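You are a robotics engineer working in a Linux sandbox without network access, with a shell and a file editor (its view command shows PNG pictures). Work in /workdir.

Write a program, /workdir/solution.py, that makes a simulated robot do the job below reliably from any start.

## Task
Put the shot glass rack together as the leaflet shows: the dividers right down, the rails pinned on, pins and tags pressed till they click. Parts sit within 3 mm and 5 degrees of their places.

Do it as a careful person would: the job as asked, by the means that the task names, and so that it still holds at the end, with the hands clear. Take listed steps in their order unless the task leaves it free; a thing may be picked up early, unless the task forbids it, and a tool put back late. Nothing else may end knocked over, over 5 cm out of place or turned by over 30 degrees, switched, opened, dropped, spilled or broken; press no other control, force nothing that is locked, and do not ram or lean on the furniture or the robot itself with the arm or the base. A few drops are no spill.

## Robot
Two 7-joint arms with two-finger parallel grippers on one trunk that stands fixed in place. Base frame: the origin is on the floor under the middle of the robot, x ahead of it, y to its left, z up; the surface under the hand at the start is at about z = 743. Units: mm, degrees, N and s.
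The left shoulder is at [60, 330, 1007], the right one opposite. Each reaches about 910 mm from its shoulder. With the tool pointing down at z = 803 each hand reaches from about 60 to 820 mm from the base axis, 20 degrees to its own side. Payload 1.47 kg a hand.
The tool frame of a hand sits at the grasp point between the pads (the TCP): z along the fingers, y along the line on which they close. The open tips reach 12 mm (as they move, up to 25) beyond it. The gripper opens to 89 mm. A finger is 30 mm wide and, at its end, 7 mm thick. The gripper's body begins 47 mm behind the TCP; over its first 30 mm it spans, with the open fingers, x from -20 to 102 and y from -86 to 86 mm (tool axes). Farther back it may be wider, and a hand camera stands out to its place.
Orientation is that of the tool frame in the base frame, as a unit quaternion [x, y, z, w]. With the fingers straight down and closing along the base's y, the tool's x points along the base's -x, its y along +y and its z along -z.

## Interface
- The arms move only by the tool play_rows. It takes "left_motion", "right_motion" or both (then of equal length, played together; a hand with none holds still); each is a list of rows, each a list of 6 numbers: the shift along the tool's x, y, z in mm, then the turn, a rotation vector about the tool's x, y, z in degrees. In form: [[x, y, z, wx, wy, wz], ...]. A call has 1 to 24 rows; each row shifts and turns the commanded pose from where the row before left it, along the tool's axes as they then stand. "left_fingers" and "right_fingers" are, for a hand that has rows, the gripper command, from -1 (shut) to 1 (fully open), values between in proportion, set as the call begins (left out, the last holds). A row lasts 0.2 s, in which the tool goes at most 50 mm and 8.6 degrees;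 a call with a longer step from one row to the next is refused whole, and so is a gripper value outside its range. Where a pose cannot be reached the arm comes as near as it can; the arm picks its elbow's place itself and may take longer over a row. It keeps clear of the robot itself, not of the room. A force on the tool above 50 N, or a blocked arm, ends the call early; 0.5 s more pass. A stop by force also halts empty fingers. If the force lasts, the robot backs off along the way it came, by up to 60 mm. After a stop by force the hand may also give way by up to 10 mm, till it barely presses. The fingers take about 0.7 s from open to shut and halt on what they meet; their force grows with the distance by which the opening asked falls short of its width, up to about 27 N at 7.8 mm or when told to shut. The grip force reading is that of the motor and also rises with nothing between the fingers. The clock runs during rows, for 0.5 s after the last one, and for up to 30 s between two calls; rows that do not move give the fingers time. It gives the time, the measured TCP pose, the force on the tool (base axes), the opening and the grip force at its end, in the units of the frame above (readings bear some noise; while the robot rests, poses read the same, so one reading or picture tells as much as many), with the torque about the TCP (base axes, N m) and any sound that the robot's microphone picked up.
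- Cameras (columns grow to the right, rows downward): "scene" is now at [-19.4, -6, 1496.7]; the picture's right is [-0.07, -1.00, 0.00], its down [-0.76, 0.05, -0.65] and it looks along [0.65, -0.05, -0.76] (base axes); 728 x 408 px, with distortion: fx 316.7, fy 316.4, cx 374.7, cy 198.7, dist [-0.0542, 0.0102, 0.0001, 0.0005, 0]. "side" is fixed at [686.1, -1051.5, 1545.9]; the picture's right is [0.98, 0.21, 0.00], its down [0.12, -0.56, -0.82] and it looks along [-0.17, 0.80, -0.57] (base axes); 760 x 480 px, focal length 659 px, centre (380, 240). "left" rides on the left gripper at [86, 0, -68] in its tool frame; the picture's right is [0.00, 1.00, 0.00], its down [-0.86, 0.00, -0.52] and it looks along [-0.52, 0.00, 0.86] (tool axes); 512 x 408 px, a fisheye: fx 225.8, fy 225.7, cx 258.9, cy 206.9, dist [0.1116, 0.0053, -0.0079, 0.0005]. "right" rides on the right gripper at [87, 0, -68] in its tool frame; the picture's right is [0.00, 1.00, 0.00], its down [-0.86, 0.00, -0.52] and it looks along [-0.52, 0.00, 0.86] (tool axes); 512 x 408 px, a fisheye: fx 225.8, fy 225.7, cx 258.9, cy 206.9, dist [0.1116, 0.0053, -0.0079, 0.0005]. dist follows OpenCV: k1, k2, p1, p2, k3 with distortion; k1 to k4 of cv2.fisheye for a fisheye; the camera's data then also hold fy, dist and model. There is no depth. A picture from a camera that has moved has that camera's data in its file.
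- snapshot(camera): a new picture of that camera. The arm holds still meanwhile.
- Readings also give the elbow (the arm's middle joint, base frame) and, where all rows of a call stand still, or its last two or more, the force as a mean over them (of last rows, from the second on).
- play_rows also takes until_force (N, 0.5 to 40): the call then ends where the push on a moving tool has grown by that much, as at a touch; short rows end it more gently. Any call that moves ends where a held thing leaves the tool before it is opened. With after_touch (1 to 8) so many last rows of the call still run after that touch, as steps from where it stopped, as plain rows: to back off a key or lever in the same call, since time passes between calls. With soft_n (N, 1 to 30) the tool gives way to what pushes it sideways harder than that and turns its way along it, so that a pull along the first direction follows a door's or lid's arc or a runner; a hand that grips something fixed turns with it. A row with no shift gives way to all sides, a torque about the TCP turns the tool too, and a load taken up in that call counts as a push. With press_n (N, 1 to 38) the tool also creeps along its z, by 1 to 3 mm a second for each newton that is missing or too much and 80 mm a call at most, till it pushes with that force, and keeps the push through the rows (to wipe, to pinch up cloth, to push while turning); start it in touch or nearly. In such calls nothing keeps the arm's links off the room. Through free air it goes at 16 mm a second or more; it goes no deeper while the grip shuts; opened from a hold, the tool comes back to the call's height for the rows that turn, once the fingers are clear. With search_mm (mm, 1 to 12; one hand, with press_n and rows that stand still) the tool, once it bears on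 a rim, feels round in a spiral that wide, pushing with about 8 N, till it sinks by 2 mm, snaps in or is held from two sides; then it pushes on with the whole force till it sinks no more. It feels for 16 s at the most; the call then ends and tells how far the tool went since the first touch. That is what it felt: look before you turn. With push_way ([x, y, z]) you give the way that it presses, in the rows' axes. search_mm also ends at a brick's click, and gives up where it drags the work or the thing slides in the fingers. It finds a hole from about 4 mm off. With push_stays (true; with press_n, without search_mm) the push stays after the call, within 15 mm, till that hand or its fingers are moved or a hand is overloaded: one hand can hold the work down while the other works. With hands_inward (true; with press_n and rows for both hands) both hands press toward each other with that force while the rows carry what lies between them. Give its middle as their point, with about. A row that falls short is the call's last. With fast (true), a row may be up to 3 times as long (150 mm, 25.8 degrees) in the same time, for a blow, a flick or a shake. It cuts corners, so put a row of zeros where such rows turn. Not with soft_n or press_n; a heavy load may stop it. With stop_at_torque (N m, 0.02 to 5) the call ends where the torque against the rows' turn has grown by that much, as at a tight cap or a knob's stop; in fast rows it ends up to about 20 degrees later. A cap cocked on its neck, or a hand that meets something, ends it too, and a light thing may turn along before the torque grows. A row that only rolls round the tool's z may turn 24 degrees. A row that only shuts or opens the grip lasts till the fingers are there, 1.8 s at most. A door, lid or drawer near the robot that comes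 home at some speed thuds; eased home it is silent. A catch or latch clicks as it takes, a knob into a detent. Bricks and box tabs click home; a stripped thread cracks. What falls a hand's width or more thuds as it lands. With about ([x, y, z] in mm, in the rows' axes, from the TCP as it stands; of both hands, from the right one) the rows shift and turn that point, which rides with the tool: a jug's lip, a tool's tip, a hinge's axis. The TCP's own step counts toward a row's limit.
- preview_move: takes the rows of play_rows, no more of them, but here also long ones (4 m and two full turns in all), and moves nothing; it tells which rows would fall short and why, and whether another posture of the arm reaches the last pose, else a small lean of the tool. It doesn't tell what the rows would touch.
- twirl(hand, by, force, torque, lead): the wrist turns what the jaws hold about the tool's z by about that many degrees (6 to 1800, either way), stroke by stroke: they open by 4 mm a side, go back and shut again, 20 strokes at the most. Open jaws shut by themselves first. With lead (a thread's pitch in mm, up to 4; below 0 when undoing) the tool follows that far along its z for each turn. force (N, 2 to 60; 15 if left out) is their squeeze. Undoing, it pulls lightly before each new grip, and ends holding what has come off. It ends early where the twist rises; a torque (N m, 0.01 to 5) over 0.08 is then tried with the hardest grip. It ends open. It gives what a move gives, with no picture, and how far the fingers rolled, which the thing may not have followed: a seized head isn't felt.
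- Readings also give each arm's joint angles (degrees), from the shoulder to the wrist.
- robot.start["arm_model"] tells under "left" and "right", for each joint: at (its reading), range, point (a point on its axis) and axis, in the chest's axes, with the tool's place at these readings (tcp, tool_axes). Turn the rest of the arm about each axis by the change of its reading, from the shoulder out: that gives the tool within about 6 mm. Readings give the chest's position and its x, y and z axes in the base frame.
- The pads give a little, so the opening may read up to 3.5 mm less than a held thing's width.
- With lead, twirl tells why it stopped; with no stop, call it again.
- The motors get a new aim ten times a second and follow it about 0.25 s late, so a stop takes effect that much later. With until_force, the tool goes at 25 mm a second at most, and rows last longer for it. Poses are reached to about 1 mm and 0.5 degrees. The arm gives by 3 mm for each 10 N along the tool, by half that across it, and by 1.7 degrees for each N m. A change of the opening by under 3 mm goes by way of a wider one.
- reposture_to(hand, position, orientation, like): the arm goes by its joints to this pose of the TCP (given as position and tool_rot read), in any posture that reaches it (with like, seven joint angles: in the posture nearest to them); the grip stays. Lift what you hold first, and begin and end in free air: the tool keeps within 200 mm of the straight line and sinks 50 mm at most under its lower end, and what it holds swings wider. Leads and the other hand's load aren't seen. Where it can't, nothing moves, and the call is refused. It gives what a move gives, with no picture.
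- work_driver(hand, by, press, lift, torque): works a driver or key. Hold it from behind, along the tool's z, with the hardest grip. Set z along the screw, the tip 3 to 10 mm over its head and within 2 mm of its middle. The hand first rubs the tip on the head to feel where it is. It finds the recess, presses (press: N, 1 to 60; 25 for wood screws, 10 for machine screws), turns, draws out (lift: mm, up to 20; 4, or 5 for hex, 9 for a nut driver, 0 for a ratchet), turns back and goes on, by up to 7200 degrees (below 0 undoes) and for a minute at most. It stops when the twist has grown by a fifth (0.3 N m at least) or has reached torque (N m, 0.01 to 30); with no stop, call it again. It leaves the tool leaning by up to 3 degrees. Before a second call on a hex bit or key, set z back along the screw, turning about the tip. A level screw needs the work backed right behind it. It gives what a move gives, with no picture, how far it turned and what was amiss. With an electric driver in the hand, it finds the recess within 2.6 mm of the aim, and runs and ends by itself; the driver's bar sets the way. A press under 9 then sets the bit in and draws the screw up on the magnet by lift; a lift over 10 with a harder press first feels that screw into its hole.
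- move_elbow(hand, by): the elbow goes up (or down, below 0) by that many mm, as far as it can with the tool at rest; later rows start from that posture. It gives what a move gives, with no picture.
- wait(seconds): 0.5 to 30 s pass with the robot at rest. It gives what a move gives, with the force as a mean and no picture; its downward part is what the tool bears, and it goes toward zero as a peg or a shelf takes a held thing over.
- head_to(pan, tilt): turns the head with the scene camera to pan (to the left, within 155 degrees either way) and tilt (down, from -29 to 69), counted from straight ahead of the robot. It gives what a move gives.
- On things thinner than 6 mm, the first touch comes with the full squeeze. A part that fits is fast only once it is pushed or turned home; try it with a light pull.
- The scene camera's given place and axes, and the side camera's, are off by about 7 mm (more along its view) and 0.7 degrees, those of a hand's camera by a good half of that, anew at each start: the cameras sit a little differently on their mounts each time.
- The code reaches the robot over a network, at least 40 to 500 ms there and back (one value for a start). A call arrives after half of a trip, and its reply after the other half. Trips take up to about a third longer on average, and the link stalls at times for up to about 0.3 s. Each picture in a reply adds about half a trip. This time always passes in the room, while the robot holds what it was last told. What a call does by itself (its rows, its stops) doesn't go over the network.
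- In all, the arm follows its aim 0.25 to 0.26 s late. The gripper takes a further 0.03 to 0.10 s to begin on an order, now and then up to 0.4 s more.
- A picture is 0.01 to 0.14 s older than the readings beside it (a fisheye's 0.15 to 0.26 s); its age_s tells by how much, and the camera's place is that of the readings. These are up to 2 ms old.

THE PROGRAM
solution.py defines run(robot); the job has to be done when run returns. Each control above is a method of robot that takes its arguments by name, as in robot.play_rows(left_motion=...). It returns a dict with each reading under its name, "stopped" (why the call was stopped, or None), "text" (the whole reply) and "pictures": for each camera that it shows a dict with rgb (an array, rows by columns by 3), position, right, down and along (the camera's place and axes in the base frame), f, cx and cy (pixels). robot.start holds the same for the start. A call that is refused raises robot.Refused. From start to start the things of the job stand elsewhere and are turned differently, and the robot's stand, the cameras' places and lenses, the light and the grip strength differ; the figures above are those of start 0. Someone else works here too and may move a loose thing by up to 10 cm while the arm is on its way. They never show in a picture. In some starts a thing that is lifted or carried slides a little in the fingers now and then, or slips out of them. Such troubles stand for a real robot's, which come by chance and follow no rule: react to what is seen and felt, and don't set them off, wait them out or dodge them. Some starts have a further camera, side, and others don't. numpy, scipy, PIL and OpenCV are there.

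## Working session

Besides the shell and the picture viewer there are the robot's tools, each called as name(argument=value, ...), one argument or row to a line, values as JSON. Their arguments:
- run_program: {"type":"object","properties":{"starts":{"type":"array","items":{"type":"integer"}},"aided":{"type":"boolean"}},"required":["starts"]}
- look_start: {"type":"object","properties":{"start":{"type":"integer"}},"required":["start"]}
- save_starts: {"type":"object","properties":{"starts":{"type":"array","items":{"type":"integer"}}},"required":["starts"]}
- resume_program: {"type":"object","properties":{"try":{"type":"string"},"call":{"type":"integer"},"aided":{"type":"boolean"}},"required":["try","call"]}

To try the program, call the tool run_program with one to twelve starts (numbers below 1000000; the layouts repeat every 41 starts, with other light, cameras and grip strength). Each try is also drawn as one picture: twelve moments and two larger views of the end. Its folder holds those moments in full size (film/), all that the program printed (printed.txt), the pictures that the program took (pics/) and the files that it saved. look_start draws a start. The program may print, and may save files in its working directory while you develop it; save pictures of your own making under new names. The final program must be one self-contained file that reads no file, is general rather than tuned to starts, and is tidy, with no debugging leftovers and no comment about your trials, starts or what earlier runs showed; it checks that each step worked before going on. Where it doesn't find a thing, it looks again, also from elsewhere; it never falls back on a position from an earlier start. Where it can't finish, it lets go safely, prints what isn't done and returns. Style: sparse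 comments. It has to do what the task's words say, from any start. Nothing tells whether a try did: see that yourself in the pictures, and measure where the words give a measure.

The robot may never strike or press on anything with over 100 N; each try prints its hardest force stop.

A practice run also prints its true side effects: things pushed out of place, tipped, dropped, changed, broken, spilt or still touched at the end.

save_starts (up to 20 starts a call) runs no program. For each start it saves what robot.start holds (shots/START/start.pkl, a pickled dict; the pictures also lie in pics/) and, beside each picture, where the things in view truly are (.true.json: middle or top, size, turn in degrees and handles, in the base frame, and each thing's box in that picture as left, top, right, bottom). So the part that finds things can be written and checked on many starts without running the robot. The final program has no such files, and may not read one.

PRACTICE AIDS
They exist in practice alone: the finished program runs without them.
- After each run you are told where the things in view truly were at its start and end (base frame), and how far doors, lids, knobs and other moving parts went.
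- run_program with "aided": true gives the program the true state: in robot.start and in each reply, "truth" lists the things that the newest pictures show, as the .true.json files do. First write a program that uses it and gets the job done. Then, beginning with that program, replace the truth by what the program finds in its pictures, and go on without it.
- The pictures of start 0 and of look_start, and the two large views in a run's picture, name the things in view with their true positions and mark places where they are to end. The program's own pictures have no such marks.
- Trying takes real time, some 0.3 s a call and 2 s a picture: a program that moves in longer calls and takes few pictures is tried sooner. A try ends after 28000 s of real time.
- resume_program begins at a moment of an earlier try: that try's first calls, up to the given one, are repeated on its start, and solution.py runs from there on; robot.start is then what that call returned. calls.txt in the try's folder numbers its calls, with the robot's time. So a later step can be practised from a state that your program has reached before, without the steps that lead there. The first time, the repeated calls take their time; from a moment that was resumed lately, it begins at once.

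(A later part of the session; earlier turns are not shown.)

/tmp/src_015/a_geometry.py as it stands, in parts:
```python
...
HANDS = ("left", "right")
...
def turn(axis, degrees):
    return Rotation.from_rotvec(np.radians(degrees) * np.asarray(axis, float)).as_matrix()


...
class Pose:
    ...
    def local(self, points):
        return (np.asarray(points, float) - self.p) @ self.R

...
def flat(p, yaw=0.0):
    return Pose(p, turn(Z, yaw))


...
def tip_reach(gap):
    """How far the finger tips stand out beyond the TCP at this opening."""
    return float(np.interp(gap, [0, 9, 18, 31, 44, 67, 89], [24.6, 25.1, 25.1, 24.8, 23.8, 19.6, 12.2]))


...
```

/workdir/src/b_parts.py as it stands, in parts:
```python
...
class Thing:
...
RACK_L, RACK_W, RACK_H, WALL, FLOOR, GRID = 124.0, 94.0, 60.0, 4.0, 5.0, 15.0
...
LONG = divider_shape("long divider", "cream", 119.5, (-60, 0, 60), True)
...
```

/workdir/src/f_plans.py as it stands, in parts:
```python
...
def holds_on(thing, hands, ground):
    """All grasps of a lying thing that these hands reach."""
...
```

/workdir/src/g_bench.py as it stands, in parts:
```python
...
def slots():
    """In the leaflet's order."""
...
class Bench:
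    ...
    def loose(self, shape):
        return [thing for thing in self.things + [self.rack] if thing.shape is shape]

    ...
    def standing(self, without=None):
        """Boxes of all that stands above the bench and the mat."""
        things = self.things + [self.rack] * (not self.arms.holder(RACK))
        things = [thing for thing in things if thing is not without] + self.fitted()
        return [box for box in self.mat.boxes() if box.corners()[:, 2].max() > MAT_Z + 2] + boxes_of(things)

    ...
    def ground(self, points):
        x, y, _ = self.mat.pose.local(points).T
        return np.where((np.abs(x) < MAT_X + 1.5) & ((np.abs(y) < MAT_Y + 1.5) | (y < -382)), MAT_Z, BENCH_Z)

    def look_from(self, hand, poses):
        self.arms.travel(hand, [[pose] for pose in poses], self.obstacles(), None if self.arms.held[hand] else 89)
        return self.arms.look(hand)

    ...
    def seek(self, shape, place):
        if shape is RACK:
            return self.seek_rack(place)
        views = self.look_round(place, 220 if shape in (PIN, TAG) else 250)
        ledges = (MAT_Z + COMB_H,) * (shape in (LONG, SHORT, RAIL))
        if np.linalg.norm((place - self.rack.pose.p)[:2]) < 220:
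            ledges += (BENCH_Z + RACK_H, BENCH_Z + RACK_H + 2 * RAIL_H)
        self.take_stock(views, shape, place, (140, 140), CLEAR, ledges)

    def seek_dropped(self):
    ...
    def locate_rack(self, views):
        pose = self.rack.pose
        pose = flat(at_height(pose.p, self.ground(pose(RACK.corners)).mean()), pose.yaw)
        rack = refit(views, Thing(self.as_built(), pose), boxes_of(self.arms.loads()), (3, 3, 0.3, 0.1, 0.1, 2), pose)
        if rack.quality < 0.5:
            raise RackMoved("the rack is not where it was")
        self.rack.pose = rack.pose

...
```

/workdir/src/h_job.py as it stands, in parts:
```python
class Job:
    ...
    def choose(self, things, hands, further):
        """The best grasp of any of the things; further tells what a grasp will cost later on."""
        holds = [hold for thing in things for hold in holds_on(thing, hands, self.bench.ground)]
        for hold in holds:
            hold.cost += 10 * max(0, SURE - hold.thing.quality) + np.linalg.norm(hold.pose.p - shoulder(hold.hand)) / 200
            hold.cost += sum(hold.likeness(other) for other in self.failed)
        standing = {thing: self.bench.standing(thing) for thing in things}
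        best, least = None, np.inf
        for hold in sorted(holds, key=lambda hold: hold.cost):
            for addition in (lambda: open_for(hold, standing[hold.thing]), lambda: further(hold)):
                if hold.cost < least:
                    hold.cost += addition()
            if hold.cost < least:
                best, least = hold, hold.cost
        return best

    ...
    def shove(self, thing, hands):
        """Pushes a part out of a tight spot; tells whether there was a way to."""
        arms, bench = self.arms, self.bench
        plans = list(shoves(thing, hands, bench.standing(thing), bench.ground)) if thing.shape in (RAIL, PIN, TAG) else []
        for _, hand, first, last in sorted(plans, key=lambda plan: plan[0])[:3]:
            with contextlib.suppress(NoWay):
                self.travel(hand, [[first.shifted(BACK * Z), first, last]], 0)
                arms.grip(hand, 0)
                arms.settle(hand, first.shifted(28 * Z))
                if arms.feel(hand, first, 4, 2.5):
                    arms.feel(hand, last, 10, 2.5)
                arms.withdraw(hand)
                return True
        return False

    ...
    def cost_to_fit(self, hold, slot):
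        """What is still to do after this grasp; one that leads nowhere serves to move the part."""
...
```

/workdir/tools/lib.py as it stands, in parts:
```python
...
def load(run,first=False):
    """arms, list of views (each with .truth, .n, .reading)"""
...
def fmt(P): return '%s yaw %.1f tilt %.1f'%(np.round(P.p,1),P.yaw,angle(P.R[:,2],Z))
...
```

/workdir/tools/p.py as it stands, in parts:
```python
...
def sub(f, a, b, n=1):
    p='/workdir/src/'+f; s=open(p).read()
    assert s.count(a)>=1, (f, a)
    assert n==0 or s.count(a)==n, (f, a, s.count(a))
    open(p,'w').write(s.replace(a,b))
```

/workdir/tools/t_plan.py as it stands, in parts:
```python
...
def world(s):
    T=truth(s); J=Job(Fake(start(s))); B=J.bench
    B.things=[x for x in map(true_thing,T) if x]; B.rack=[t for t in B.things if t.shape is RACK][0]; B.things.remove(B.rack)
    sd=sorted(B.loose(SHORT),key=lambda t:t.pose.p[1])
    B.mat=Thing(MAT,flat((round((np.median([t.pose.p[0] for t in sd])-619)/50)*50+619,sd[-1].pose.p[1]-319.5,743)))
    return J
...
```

```bash
cd /workdir; cat > /tmp/e.py <<'E'
exec(open('/workdir/tools/p.py').read())
sub('g_bench.py','''    def look_from(self''','''    def footing(self, points):
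        """The ground, or the rack's floor."""
        return self.ground(points) + FLOOR * (np.abs(self.rack.pose.local(points))[..., :2] < (RACK_L, RACK_W)).all(-1)

    def look_from(self''')
sub('h_job.py','holds_on(thing, hands, self.bench.ground)','holds_on(thing, hands, self.bench.footing)')
sub('h_job.py','bench.standing(thing), bench.ground))','bench.standing(thing), bench.footing))')
sub('g_bench.py','''        if np.linalg.norm((place - self.rack.pose.p)[:2]) < 220:
''','''        if np.linalg.norm((place - self.rack.pose.p)[:2]) < 220:
            with contextlib.suppress(RackMoved):
                self.locate_rack(views)
''')
E
python /tmp/e.py
cat > /tmp/t.py <<'E'
exec(open('/workdir/tools/t_plan.py').read().split("if __name__")[0])
for s,rack,f,done in ((39,flat((360,-1,740),90),'/tmp/018_start39_210.pkl',1),(55,flat((361,0,740),90),'/tmp/018_start55_207.pkl',1),(19,flat((410,0,740),88),None,1),(19,flat((410,0,740),88),None,0)):
    J=world(s); B=J.bench
    B.rack.pose=rack
    pose=Pose(*pickle.load(open(f,'rb'))[0]) if f else Pose((378.7,-1.7,746.6),turn(Z,106.5)@turn(X,90))
    B.things=[t for t in B.things if t.shape is not LONG]+[Thing(LONG,pose)]
    B.slots[0].done=bool(done)
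    h=J.choose(B.loose(LONG),HANDS,lambda h:J.cost_to_fit(h,B.slots[done]))
    print(s,h and (h.hand,h.use,h.width,h.gap,round(h.cost,1),h.touches,fmt(h.pose),h.pose((0,0,tip_reach(h.width))),fmt(h.load.pose)))
E
python /tmp/t.py; grep -n "def finger_boxes" -B12 -A16 src/*.py | cut -d- -f3- | cut -c1-170
```

```text
39 ('left', 0.0, 3, 19, np.float64(5.2), np.False_, '[364.7  76.1 832.7] yaw -82.7 tilt 132.0', array([382.4,  81.4, 816.2]), '[58.5 -0.  39.7] yaw 0.0 tilt 172.3')
55 ('left', 3.0, 54, 70, np.float64(13.3), np.False_, '[309.6  32.  800.3] yaw -87.5 tilt 166.0', array([308.9,  37.2, 779. ]), '[30.   0.5 17.5] yaw 0.3 tilt 90.0')
19 ('right', 3.0, 54, 70, np.float64(16.3), np.True_, '[387.2 -30.5 766.5] yaw -73.5 tilt 180.0', array([387.2, -30.5, 744.5]), '[-30.   -0.   19.9] yaw -180.0 tilt 90.0')
19 ('right', 3.0, 54, 70, np.float64(11.5), np.True_, '[387.2 -30.5 766.5] yaw -73.5 tilt 180.0', array([387.2, -30.5, 744.5]), '[-30.   -0.   19.9] yaw -180.0 tilt 90.0')
        rays = np.where(np.abs(rays) < 1e-9, 1e-9, rays)
        a, b = (-self.half - margin - start) / rays, (self.half + margin - start) / rays
        enter, leave = np.minimum(a, b).max(-1), np.maximum(a, b).min(-1)
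        short = 1 - (2.0 + 2 * margin) / np.linalg.norm(rays, axis=-1)
        return (enter < leave) & (leave > 0) & (enter < short)


def tip_reach(gap):
    """How far the finger tips stand out beyond the TCP at this opening."""
    return float(np.interp(gap, [0, 9, 18, 31, 44, 67, 89], [24.6, 25.1, 25.1, 24.8, 23.8, 19.6, 12.2]))


src/a_geometry.py:161:def finger_boxes(gap):
    """Of each finger: the pad, the rib on its back, the knuckle and the links."""
    g, tip = gap / 2, tip_reach(gap)
    boxes = []
    for s in (-1, 1):
        boxes += [Box.span((-15, 15), (s * g, s * (g + 7.2)), (tip - 40, tip)),
                  Box.span((-8, 8), (s * (g + 7.2), s * (g + 14)), (tip - 40, tip - 7.5)),
                  Box.span((-17, 17), (s * g, s * (g + 22)), (tip - 62, tip - 40)),
                  Box.span((-17, 17), (s * g, s * max(g + 42, 62)), (-75, tip - 56))]
    return boxes


HAND_BODY = [Box.span((-24, 45), (-58, 58), (-150, -47)), Box.span((45, 112), (-24, 24), (-110, -47)),
             Box.span((-48, 48), (-48, 48), (-300, -110))]
JAW_SHADOW = Box.span((-15, 15), (-7, 7), (-15, 25))
CAMERA_AT, CAMERA_WAY = vec(86, 0, -68), unit(vec(-0.52, 0, 0.86))
```

```bash
cd /workdir; cat src/a_geometry.py src/c_vision.py
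```

```text
"""Puts the shot glass rack together.

The rack is stood on the bench in front of the mat, where both arms reach it. Parts are found by
fitting their outlines to the hand cameras' pictures; parts that lie flat go from hand to hand so
that each is put in from straight above.
"""
import collections
import contextlib
import copy
import functools
import itertools

import cv2
import numpy as np
from scipy.spatial.transform import Rotation

X, Y, Z = np.eye(3)
HANDS = ("left", "right")
OTHER = {"left": "right", "right": "left"}
SIDE = {"left": 1.0, "right": -1.0}
MAT_Z, BENCH_Z = 743.0, 740.0


class Setback(Exception):
    """A step did not work; it may be tried again."""


class NoWay(Setback):
    """A hand cannot get to where it is wanted."""


class RackMoved(Setback):
    """The rack is no longer where it was seen."""


class Unfinished(Exception):
    """The job cannot be completed."""


def vec(*values):
    return np.array(values, float)


def unit(v):
    return v / (np.linalg.norm(v, axis=-1, keepdims=True) + 1e-12)


def turn(axis, degrees):
    return Rotation.from_rotvec(np.radians(degrees) * np.asarray(axis, float)).as_matrix()


def turn_vector(R):
    return np.degrees(Rotation.from_matrix(R).as_rotvec())


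def turn_between(a, b):
    axis = np.cross(a, b)
    if np.linalg.norm(axis) < 1e-9:
        axis = np.cross(a, X if abs(a[0]) < 0.9 else Y)
    return turn(unit(axis), angle(a, b))


def angle(a, b):
    return np.degrees(np.arccos(np.clip(unit(a) @ unit(b), -1, 1)))


def heading(v):
    return np.degrees(np.arctan2(v[1], v[0]))


def wrap(degrees):
    return (degrees + 180) % 360 - 180


def level(degrees):
    return vec(np.cos(np.radians(degrees)), np.sin(np.radians(degrees)), 0)


def at_height(p, z):
    return vec(p[0], p[1], z)


def down(yaw=0.0, pitch=0.0, roll=0.0):
    """Tool axes. At yaw 0 the camera is on the robot's side; pitch swings the fingers away from it."""
    return turn(Z, yaw) @ turn(Y, -pitch) @ turn(X, roll) @ np.diag([-1.0, 1.0, -1.0])


class Pose:
    def __init__(self, p=(0, 0, 0), R=np.eye(3)):
        self.p, self.R = np.array(p, float), np.array(R, float)

    def __call__(self, points):
        return np.asarray(points, float) @ self.R.T + self.p

    def __matmul__(self, other):
        return Pose(self(other.p), self.R @ other.R)

    def local(self, points):
        return (np.asarray(points, float) - self.p) @ self.R

    def inverse(self):
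        return Pose(-self.p @ self.R, self.R.T)

    def shifted(self, by):
        return Pose(self.p + by, self.R)

    def nudged(self, step):
        """Shift (mm) and turn (degrees) in the pose's own axes."""
        return self @ Pose(step[:3], Rotation.from_rotvec(np.radians(step[3:])).as_matrix())

    def offset_to(self, other):
        return np.r_[self.local(other.p), turn_vector(self.R.T @ other.R)]

    @property
    def yaw(self):
        return heading(self.R[:, 0])


def flat(p, yaw=0.0):
    return Pose(p, turn(Z, yaw))


class Box:
    def __init__(self, pose, half):
        self.pose, self.half = pose, np.array(half, float)

    @staticmethod
    def span(x, y, z):
        limits = np.sort(np.array([x, y, z], float))
        return Box(Pose(limits.mean(1)), (limits[:, 1] - limits[:, 0]) / 2)

    def moved(self, pose):
        return Box(pose @ self.pose, self.half)

    def corners(self):
        return self.pose(np.array(list(itertools.product((-1, 1), repeat=3))) * self.half)

    def skin(self, spacing):
        axes = [np.linspace(-h, h, int(np.ceil(2 * h / spacing)) + 1) for h in self.half]
        points = np.stack(np.meshgrid(*axes), -1).reshape(-1, 3)
        return self.pose(points[(np.abs(points) > self.half - 1e-6).any(1)])

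    def distance(self, points):
        d = np.abs(self.pose.local(points)) - self.half
        return np.linalg.norm(np.maximum(d, 0), axis=-1) + np.minimum(d.max(-1), 0)

    def hides(self, eye, points, margin=0.0):
        start, rays = self.pose.local(eye), (points - eye) @ self.pose.R
        rays = np.where(np.abs(rays) < 1e-9, 1e-9, rays)
        a, b = (-self.half - margin - start) / rays, (self.half + margin - start) / rays
        enter, leave = np.minimum(a, b).max(-1), np.maximum(a, b).min(-1)
        short = 1 - (2.0 + 2 * margin) / np.linalg.norm(rays, axis=-1)
        return (enter < leave) & (leave > 0) & (enter < short)


def tip_reach(gap):
    """How far the finger tips stand out beyond the TCP at this opening."""
    return float(np.interp(gap, [0, 9, 18, 31, 44, 67, 89], [24.6, 25.1, 25.1, 24.8, 23.8, 19.6, 12.2]))


def finger_boxes(gap):
    """Of each finger: the pad, the rib on its back, the knuckle and the links."""
    g, tip = gap / 2, tip_reach(gap)
    boxes = []
    for s in (-1, 1):
        boxes += [Box.span((-15, 15), (s * g, s * (g + 7.2)), (tip - 40, tip)),
                  Box.span((-8, 8), (s * (g + 7.2), s * (g + 14)), (tip - 40, tip - 7.5)),
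                  Box.span((-17, 17), (s * g, s * (g + 22)), (tip - 62, tip - 40)),
                  Box.span((-17, 17), (s * g, s * max(g + 42, 62)), (-75, tip - 56))]
    return boxes


HAND_BODY = [Box.span((-24, 45), (-58, 58), (-150, -47)), Box.span((45, 112), (-24, 24), (-110, -47)),
             Box.span((-48, 48), (-48, 48), (-300, -110))]
JAW_SHADOW = Box.span((-15, 15), (-7, 7), (-15, 25))
CAMERA_AT, CAMERA_WAY = vec(86, 0, -68), unit(vec(-0.52, 0, 0.86))


def skin_of(boxes, spacing):
    return np.concatenate([box.skin(spacing) for box in boxes])


def clearance(points, boxes):
    low, high = points.reshape(-1, 3).min(0), points.reshape(-1, 3).max(0)
    near = [box for box in boxes if box.distance((low + high) / 2) < np.linalg.norm(high - low) / 2 + 60]
    return min([60.0] + [float(box.distance(points).min()) for box in near])


def sample(image, uv):
    points = np.asarray(uv, np.float32).reshape(-1, 2)
    rows = -(-len(points) // 1024)
    grid = np.zeros((max(rows, 1) * 1024, 2), np.float32)
    grid[:len(points)] = points
    values = cv2.remap(image, grid.reshape(-1, 1024, 2), None, cv2.INTER_LINEAR)
    return values.reshape(-1)[:len(points)].reshape(np.shape(uv)[:-1])


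class Camera:
    """What is learnt of a hand's camera: how it sits on its mount, and its colour cast."""

    def __init__(self, picture):
        self.mount = Pose()
        pixels = np.asarray(picture["rgb"], np.float32)[30:240, 60:-60].reshape(-1, 3)
        pixels = pixels[pixels.max(1) < 245]
        pixels = pixels[pixels.mean(1) >= np.median(pixels.mean(1))]
        self.cast = np.median(pixels / pixels.mean(1, keepdims=True), axis=0)


def blur(image, sigma):
    return cv2.GaussianBlur(image.astype(np.float32), (0, 0), sigma)


class View:
    """One picture of a hand's camera; grippers are the boxes of the hands as they stood."""

    def __init__(self, picture, camera, grippers):
        self.camera, self.grippers = camera, grippers
        axes = np.array([picture["right"], picture["down"], picture["along"]], float).T
        self.given = Pose(picture["position"], Rotation.from_matrix(axes).as_matrix())
        self.focal = vec(picture["f"], picture.get("fy", picture["f"]))
        self.centre = vec(picture["cx"], picture["cy"])
        self.dist = np.array(picture["dist"], float)
        self.rgb = np.asarray(picture["rgb"])
        self.images = {}

    @property
    def pose(self):
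        return self.given @ self.camera.mount

    def project(self, points):
        local, k = self.pose.local(points), self.dist
        r = np.hypot(local[..., 0], local[..., 1]) + 1e-9
        t = np.minimum(np.arctan2(r, local[..., 2]), 1.5)
        bent = t * (1 + t * t * (k[0] + t * t * (k[1] + t * t * (k[2] + t * t * k[3]))))
        return local[..., :2] * (bent / r)[..., None] * self.focal + self.centre

    def sees(self, points, boxes=()):
        eye, uv = self.pose.p, self.project(points)
        seen = (np.linalg.norm(uv - self.centre, axis=-1) < 262) & (uv > 4).all(-1)
        seen &= (uv < vec(self.rgb.shape[1] - 5, self.rgb.shape[0] - 55)).all(-1)
        for hiding, margin in ((self.grippers, 1.5), (boxes, -0.3)):
            for box in hiding:
                if seen.any():
                    seen[seen] = ~box.hides(eye, points[seen], margin)
        return seen

    def channel(self, colour):
        """Brightness, or how far the colour stands out from grey."""
        if colour not in self.images:
            r, g, b = np.moveaxis(self.rgb / self.camera.cast, 2, 0)
            image = {"grey": lambda: 60 * np.log((r + g + b) / 3 + 25),
                     "light": lambda: np.maximum(np.maximum(r, g), b) + 15,
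                     "cream": lambda: np.clip(3 * (np.minimum(r, g) - b), -15, 50),
                     "red": lambda: np.maximum(r - np.maximum(g, b) - np.maximum(g - b, 0), 0),
                     "yellow": lambda: np.maximum(np.minimum(r, g) - b - 0.5 * np.maximum(r - 1.4 * g, 0), 0),
                     "green": lambda: np.maximum(g - np.maximum(r, b), 0),
                     "blue": lambda: np.maximum(b - np.maximum(r, g), 0)}[colour]()
            self.images[colour] = blur(image, 0.9 if colour == "cream" else 0.6)
        return self.images[colour]

    def mask(self, colour):
        """From 0 to 1, where the picture looks like a thing of that colour."""
        if (colour, "mask") not in self.images:
            grey, light = self.channel("grey"), self.channel("light")
            if colour == "dark":
                mask = (blur(grey, 9) - grey) / 6
            elif colour == "ridge":
                mask = (cv2.morphologyEx(grey, cv2.MORPH_TOPHAT, np.ones((7, 7))) - 2) / 6
            elif colour == "rim":
                mask = np.minimum(self.mask("ridge"), 1 - self.mask("cream"))
            elif colour == "mesh":
                mask = blur(self.mask("rim"), 5) / 0.4 - 2 * blur(self.mask("cream"), 5)
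            elif colour == "cream":
                mask = np.minimum((self.channel(colour) / light - 0.04) / 0.06, (0.2 - self.channel("yellow") / light) / 0.05)
                mask = np.minimum(mask, (0.1 - self.channel("green") / light) / 0.03)
            else:
                mask = (self.channel(colour) / light - (0.16 if colour in ("green", "blue") else 0.2)) / 0.12
            self.images[colour, "mask"] = np.clip(mask, 0, 1).astype(np.float32)
        return self.images[colour, "mask"]


def outline(shape, eye):
    """Points, ways along and ways outward of the shape's outline as seen from eye (own axes)."""
    ahead = unit(-eye)
    across = unit(np.cross(ahead, Z if abs(ahead[2]) < 0.9 else X))
    axes = np.array([across, np.cross(ahead, across), ahead]).T

    def flatten(points):
        c = (points - eye) @ axes
        return c[:, :2] / np.maximum(c[:, 2:], 1.0) * np.linalg.norm(eye)

    loops = [hull[cv2.convexHull(flatten(hull).astype(np.float32), returnPoints=False)[:, 0]] for hull in shape.hulls]
    found = [np.zeros((0, 3, 3))]
    for loop in loops:
        sides = np.roll(loop, -1, 0) - loop
        rays = unit(loop + sides / 2 - eye)
        ends = np.cumsum(np.linalg.norm(np.cross(sides, rays), axis=1))
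        at = np.arange(shape.spacing / 2, ends[-1], shape.spacing)
        i = np.searchsorted(ends, at)
        starts = np.r_[0, ends[:-1]]
        points = loop[i] + sides[i] * ((at - starts[i]) / (ends[i] - starts[i]))[:, None]
        outward = unit(np.cross(sides[i], points - eye))
        outward *= np.sign(np.sum(outward * (points - loop.mean(0)), axis=1))[:, None]
        keep = np.ones(len(points), bool)
        for other in loops:
            if other is not loop:
                a, q = flatten(other), flatten(points + outward)
                d = np.roll(a, -1, 0) - a
                turns = d[:, 0] * (q[:, None, 1] - a[:, 1]) - d[:, 1] * (q[:, None, 0] - a[:, 0])
                keep &= ~((turns > 0).all(1) | (turns < 0).all(1))
        found.append(np.stack([points, unit(sides[i]), outward], 1)[keep])
    return np.concatenate(found)


def edge_points(view, thing, boxes):
    """For each kind of edge that the view should show: channel, points, pixels, normals and sure polarity."""
    shape, pose = thing.shape, thing.pose
    eye = pose.local(view.pose.p)
    facing = np.sum(unit(eye - shape.marks[:, 0]) * shape.marks[:, 3], axis=1) > 0.25
    kinds = [("grey", shape.marks[facing, :3], list(boxes) + thing.boxes())]
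    if shape.hulls:
        kinds.append((shape.colour, outline(shape, eye), boxes))
    for colour, edges, hiding in kinds:
        edges = edges[view.sees(pose(edges[:, 0]), hiding)] if len(edges) else edges
        if len(edges):
            uv = view.project(pose(edges[:, 0]))
            normals = unit(view.project(pose(edges[:, 0] + 0.2 * edges[:, 1])) - uv)[:, ::-1] * vec(1, -1)
            outward = view.project(pose(edges[:, 0] + 0.2 * edges[:, 2])) - uv
            normals *= np.where(np.sum(normals * outward, axis=1) < 0, -1, 1)[:, None]
            # Beyond an edge whose side is turned away, the ground may be brighter or darker.
            sure = (colour != "grey") | (np.sum(edges[:, 2] * (eye - edges[:, 0]), axis=1) > 0)
            yield colour, edges[:, 0], uv, normals, sure


def match_edges(view, thing, reach, boxes=()):
    """Seeks each edge across its way. Gives points, normals, pixels found and weights."""
    found = [(np.zeros((0, 3)), np.zeros((0, 2)), np.zeros((0, 2)), np.zeros(0))]
    offsets = np.arange(-reach - 1, reach + 1.01, 0.5)
    for colour, points, uv, normals, sure in edge_points(view, thing, boxes):
        line = uv[:, None] + offsets[:, None] * normals[:, None]
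        along = normals[:, None, ::-1] * vec(1, -1)
        profile = sum(sample(view.channel(colour), line + k * along) for k in (-1, 0, 1)) / 3
        fall = profile[:, :-2] - profile[:, 2:]
        if reach <= 2:
            fall[~sure] = np.abs(fall[~sure])
        middle = fall[:, 1:-1]
        peaks = np.where((middle >= fall[:, :-2]) & (middle > fall[:, 2:]), np.maximum(middle, 0), 0)
        best = np.argmax(np.sqrt(peaks) * np.exp(-0.5 * (offsets[2:-2] / (0.8 * reach)) ** 2), axis=1)
        rows = np.arange(len(uv))
        a, b, c = (fall[rows, best + k] for k in range(3))
        shift = offsets[best + 2] + 0.5 * np.clip(0.5 * (a - c) / np.minimum(a - 2 * b + c, -1e-6), -0.5, 0.5)
        weights = np.clip(peaks[rows, best] / (1.5 if colour == "grey" else 2.5) - 1, 0, 1)
        found.append((points, normals, uv + shift[:, None] * normals, weights))
    return tuple(np.concatenate(part) for part in zip(*found))


def misses(view, pose, match):
    return np.sum((view.project(pose(match[0])) - match[2]) * match[1], axis=1)


def solve(residuals, weights, prior, spread, scale):
    """A few robust Gauss-Newton steps from zero; prior is where the parameters' prior lies."""
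    x = np.zeros(len(spread))
    base = residuals(x)
    J = np.stack([(residuals(step) - base) / 0.02 for step in np.eye(len(x)) * 0.02], 1)
    for _ in range(5):
        w = weights / (1 + ((base + J @ x) / scale) ** 2) ** 2 / (2 * scale) ** 2
        x = np.linalg.solve(J.T @ (J * w[:, None]) + np.diag(spread ** -2.0), prior / spread ** 2 - J.T @ (w * base))
    return x


def fit(views, thing, boxes=(), spread=None, frame=None, reaches=(5, 3, 2, 2)):
    """Fits a thing to the views. spread: how far it may be from its guess, in mm and degrees, in this frame."""
    spread = vec(*(spread or thing.shape.spread))
    guess = frame = frame or thing.pose
    own = guess.inverse() @ thing.pose
    for reach in reaches:
        matches = [match_edges(view, Thing(thing.shape, frame @ own), reach, boxes) for view in views]
        weights = np.concatenate([np.zeros(0)] + [match[3] for match in matches])
        if weights.sum() < 12:
            return Thing(thing.shape, frame @ own, 0.0)

        def residuals(step):
            moved = frame.nudged(step) @ own
            return np.concatenate([misses(view, moved, match) for view, match in zip(views, matches)])

        step = solve(residuals, weights, frame.offset_to(guess), spread, 0.5 * reach)
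        error = residuals(step)
        frame = frame.nudged(step)
    return Thing(thing.shape, frame @ own, float(np.mean(weights * np.exp(-0.5 * (error / 0.9) ** 2))))
```

```bash
cd /workdir; cat src/*.py > solution.py; python -c "import solution"; python -m pyflakes solution.py 2>&1 | head; wc -l solution.py; awk 'length>130' solution.py | wc -l; grep -n "open(\|pickle\|DBG\|truth" solution.py; cp solution.py /workdir/tools/final_v1.py
```

```text
python3.13: No module named pyflakes
2072 solution.py
1
```

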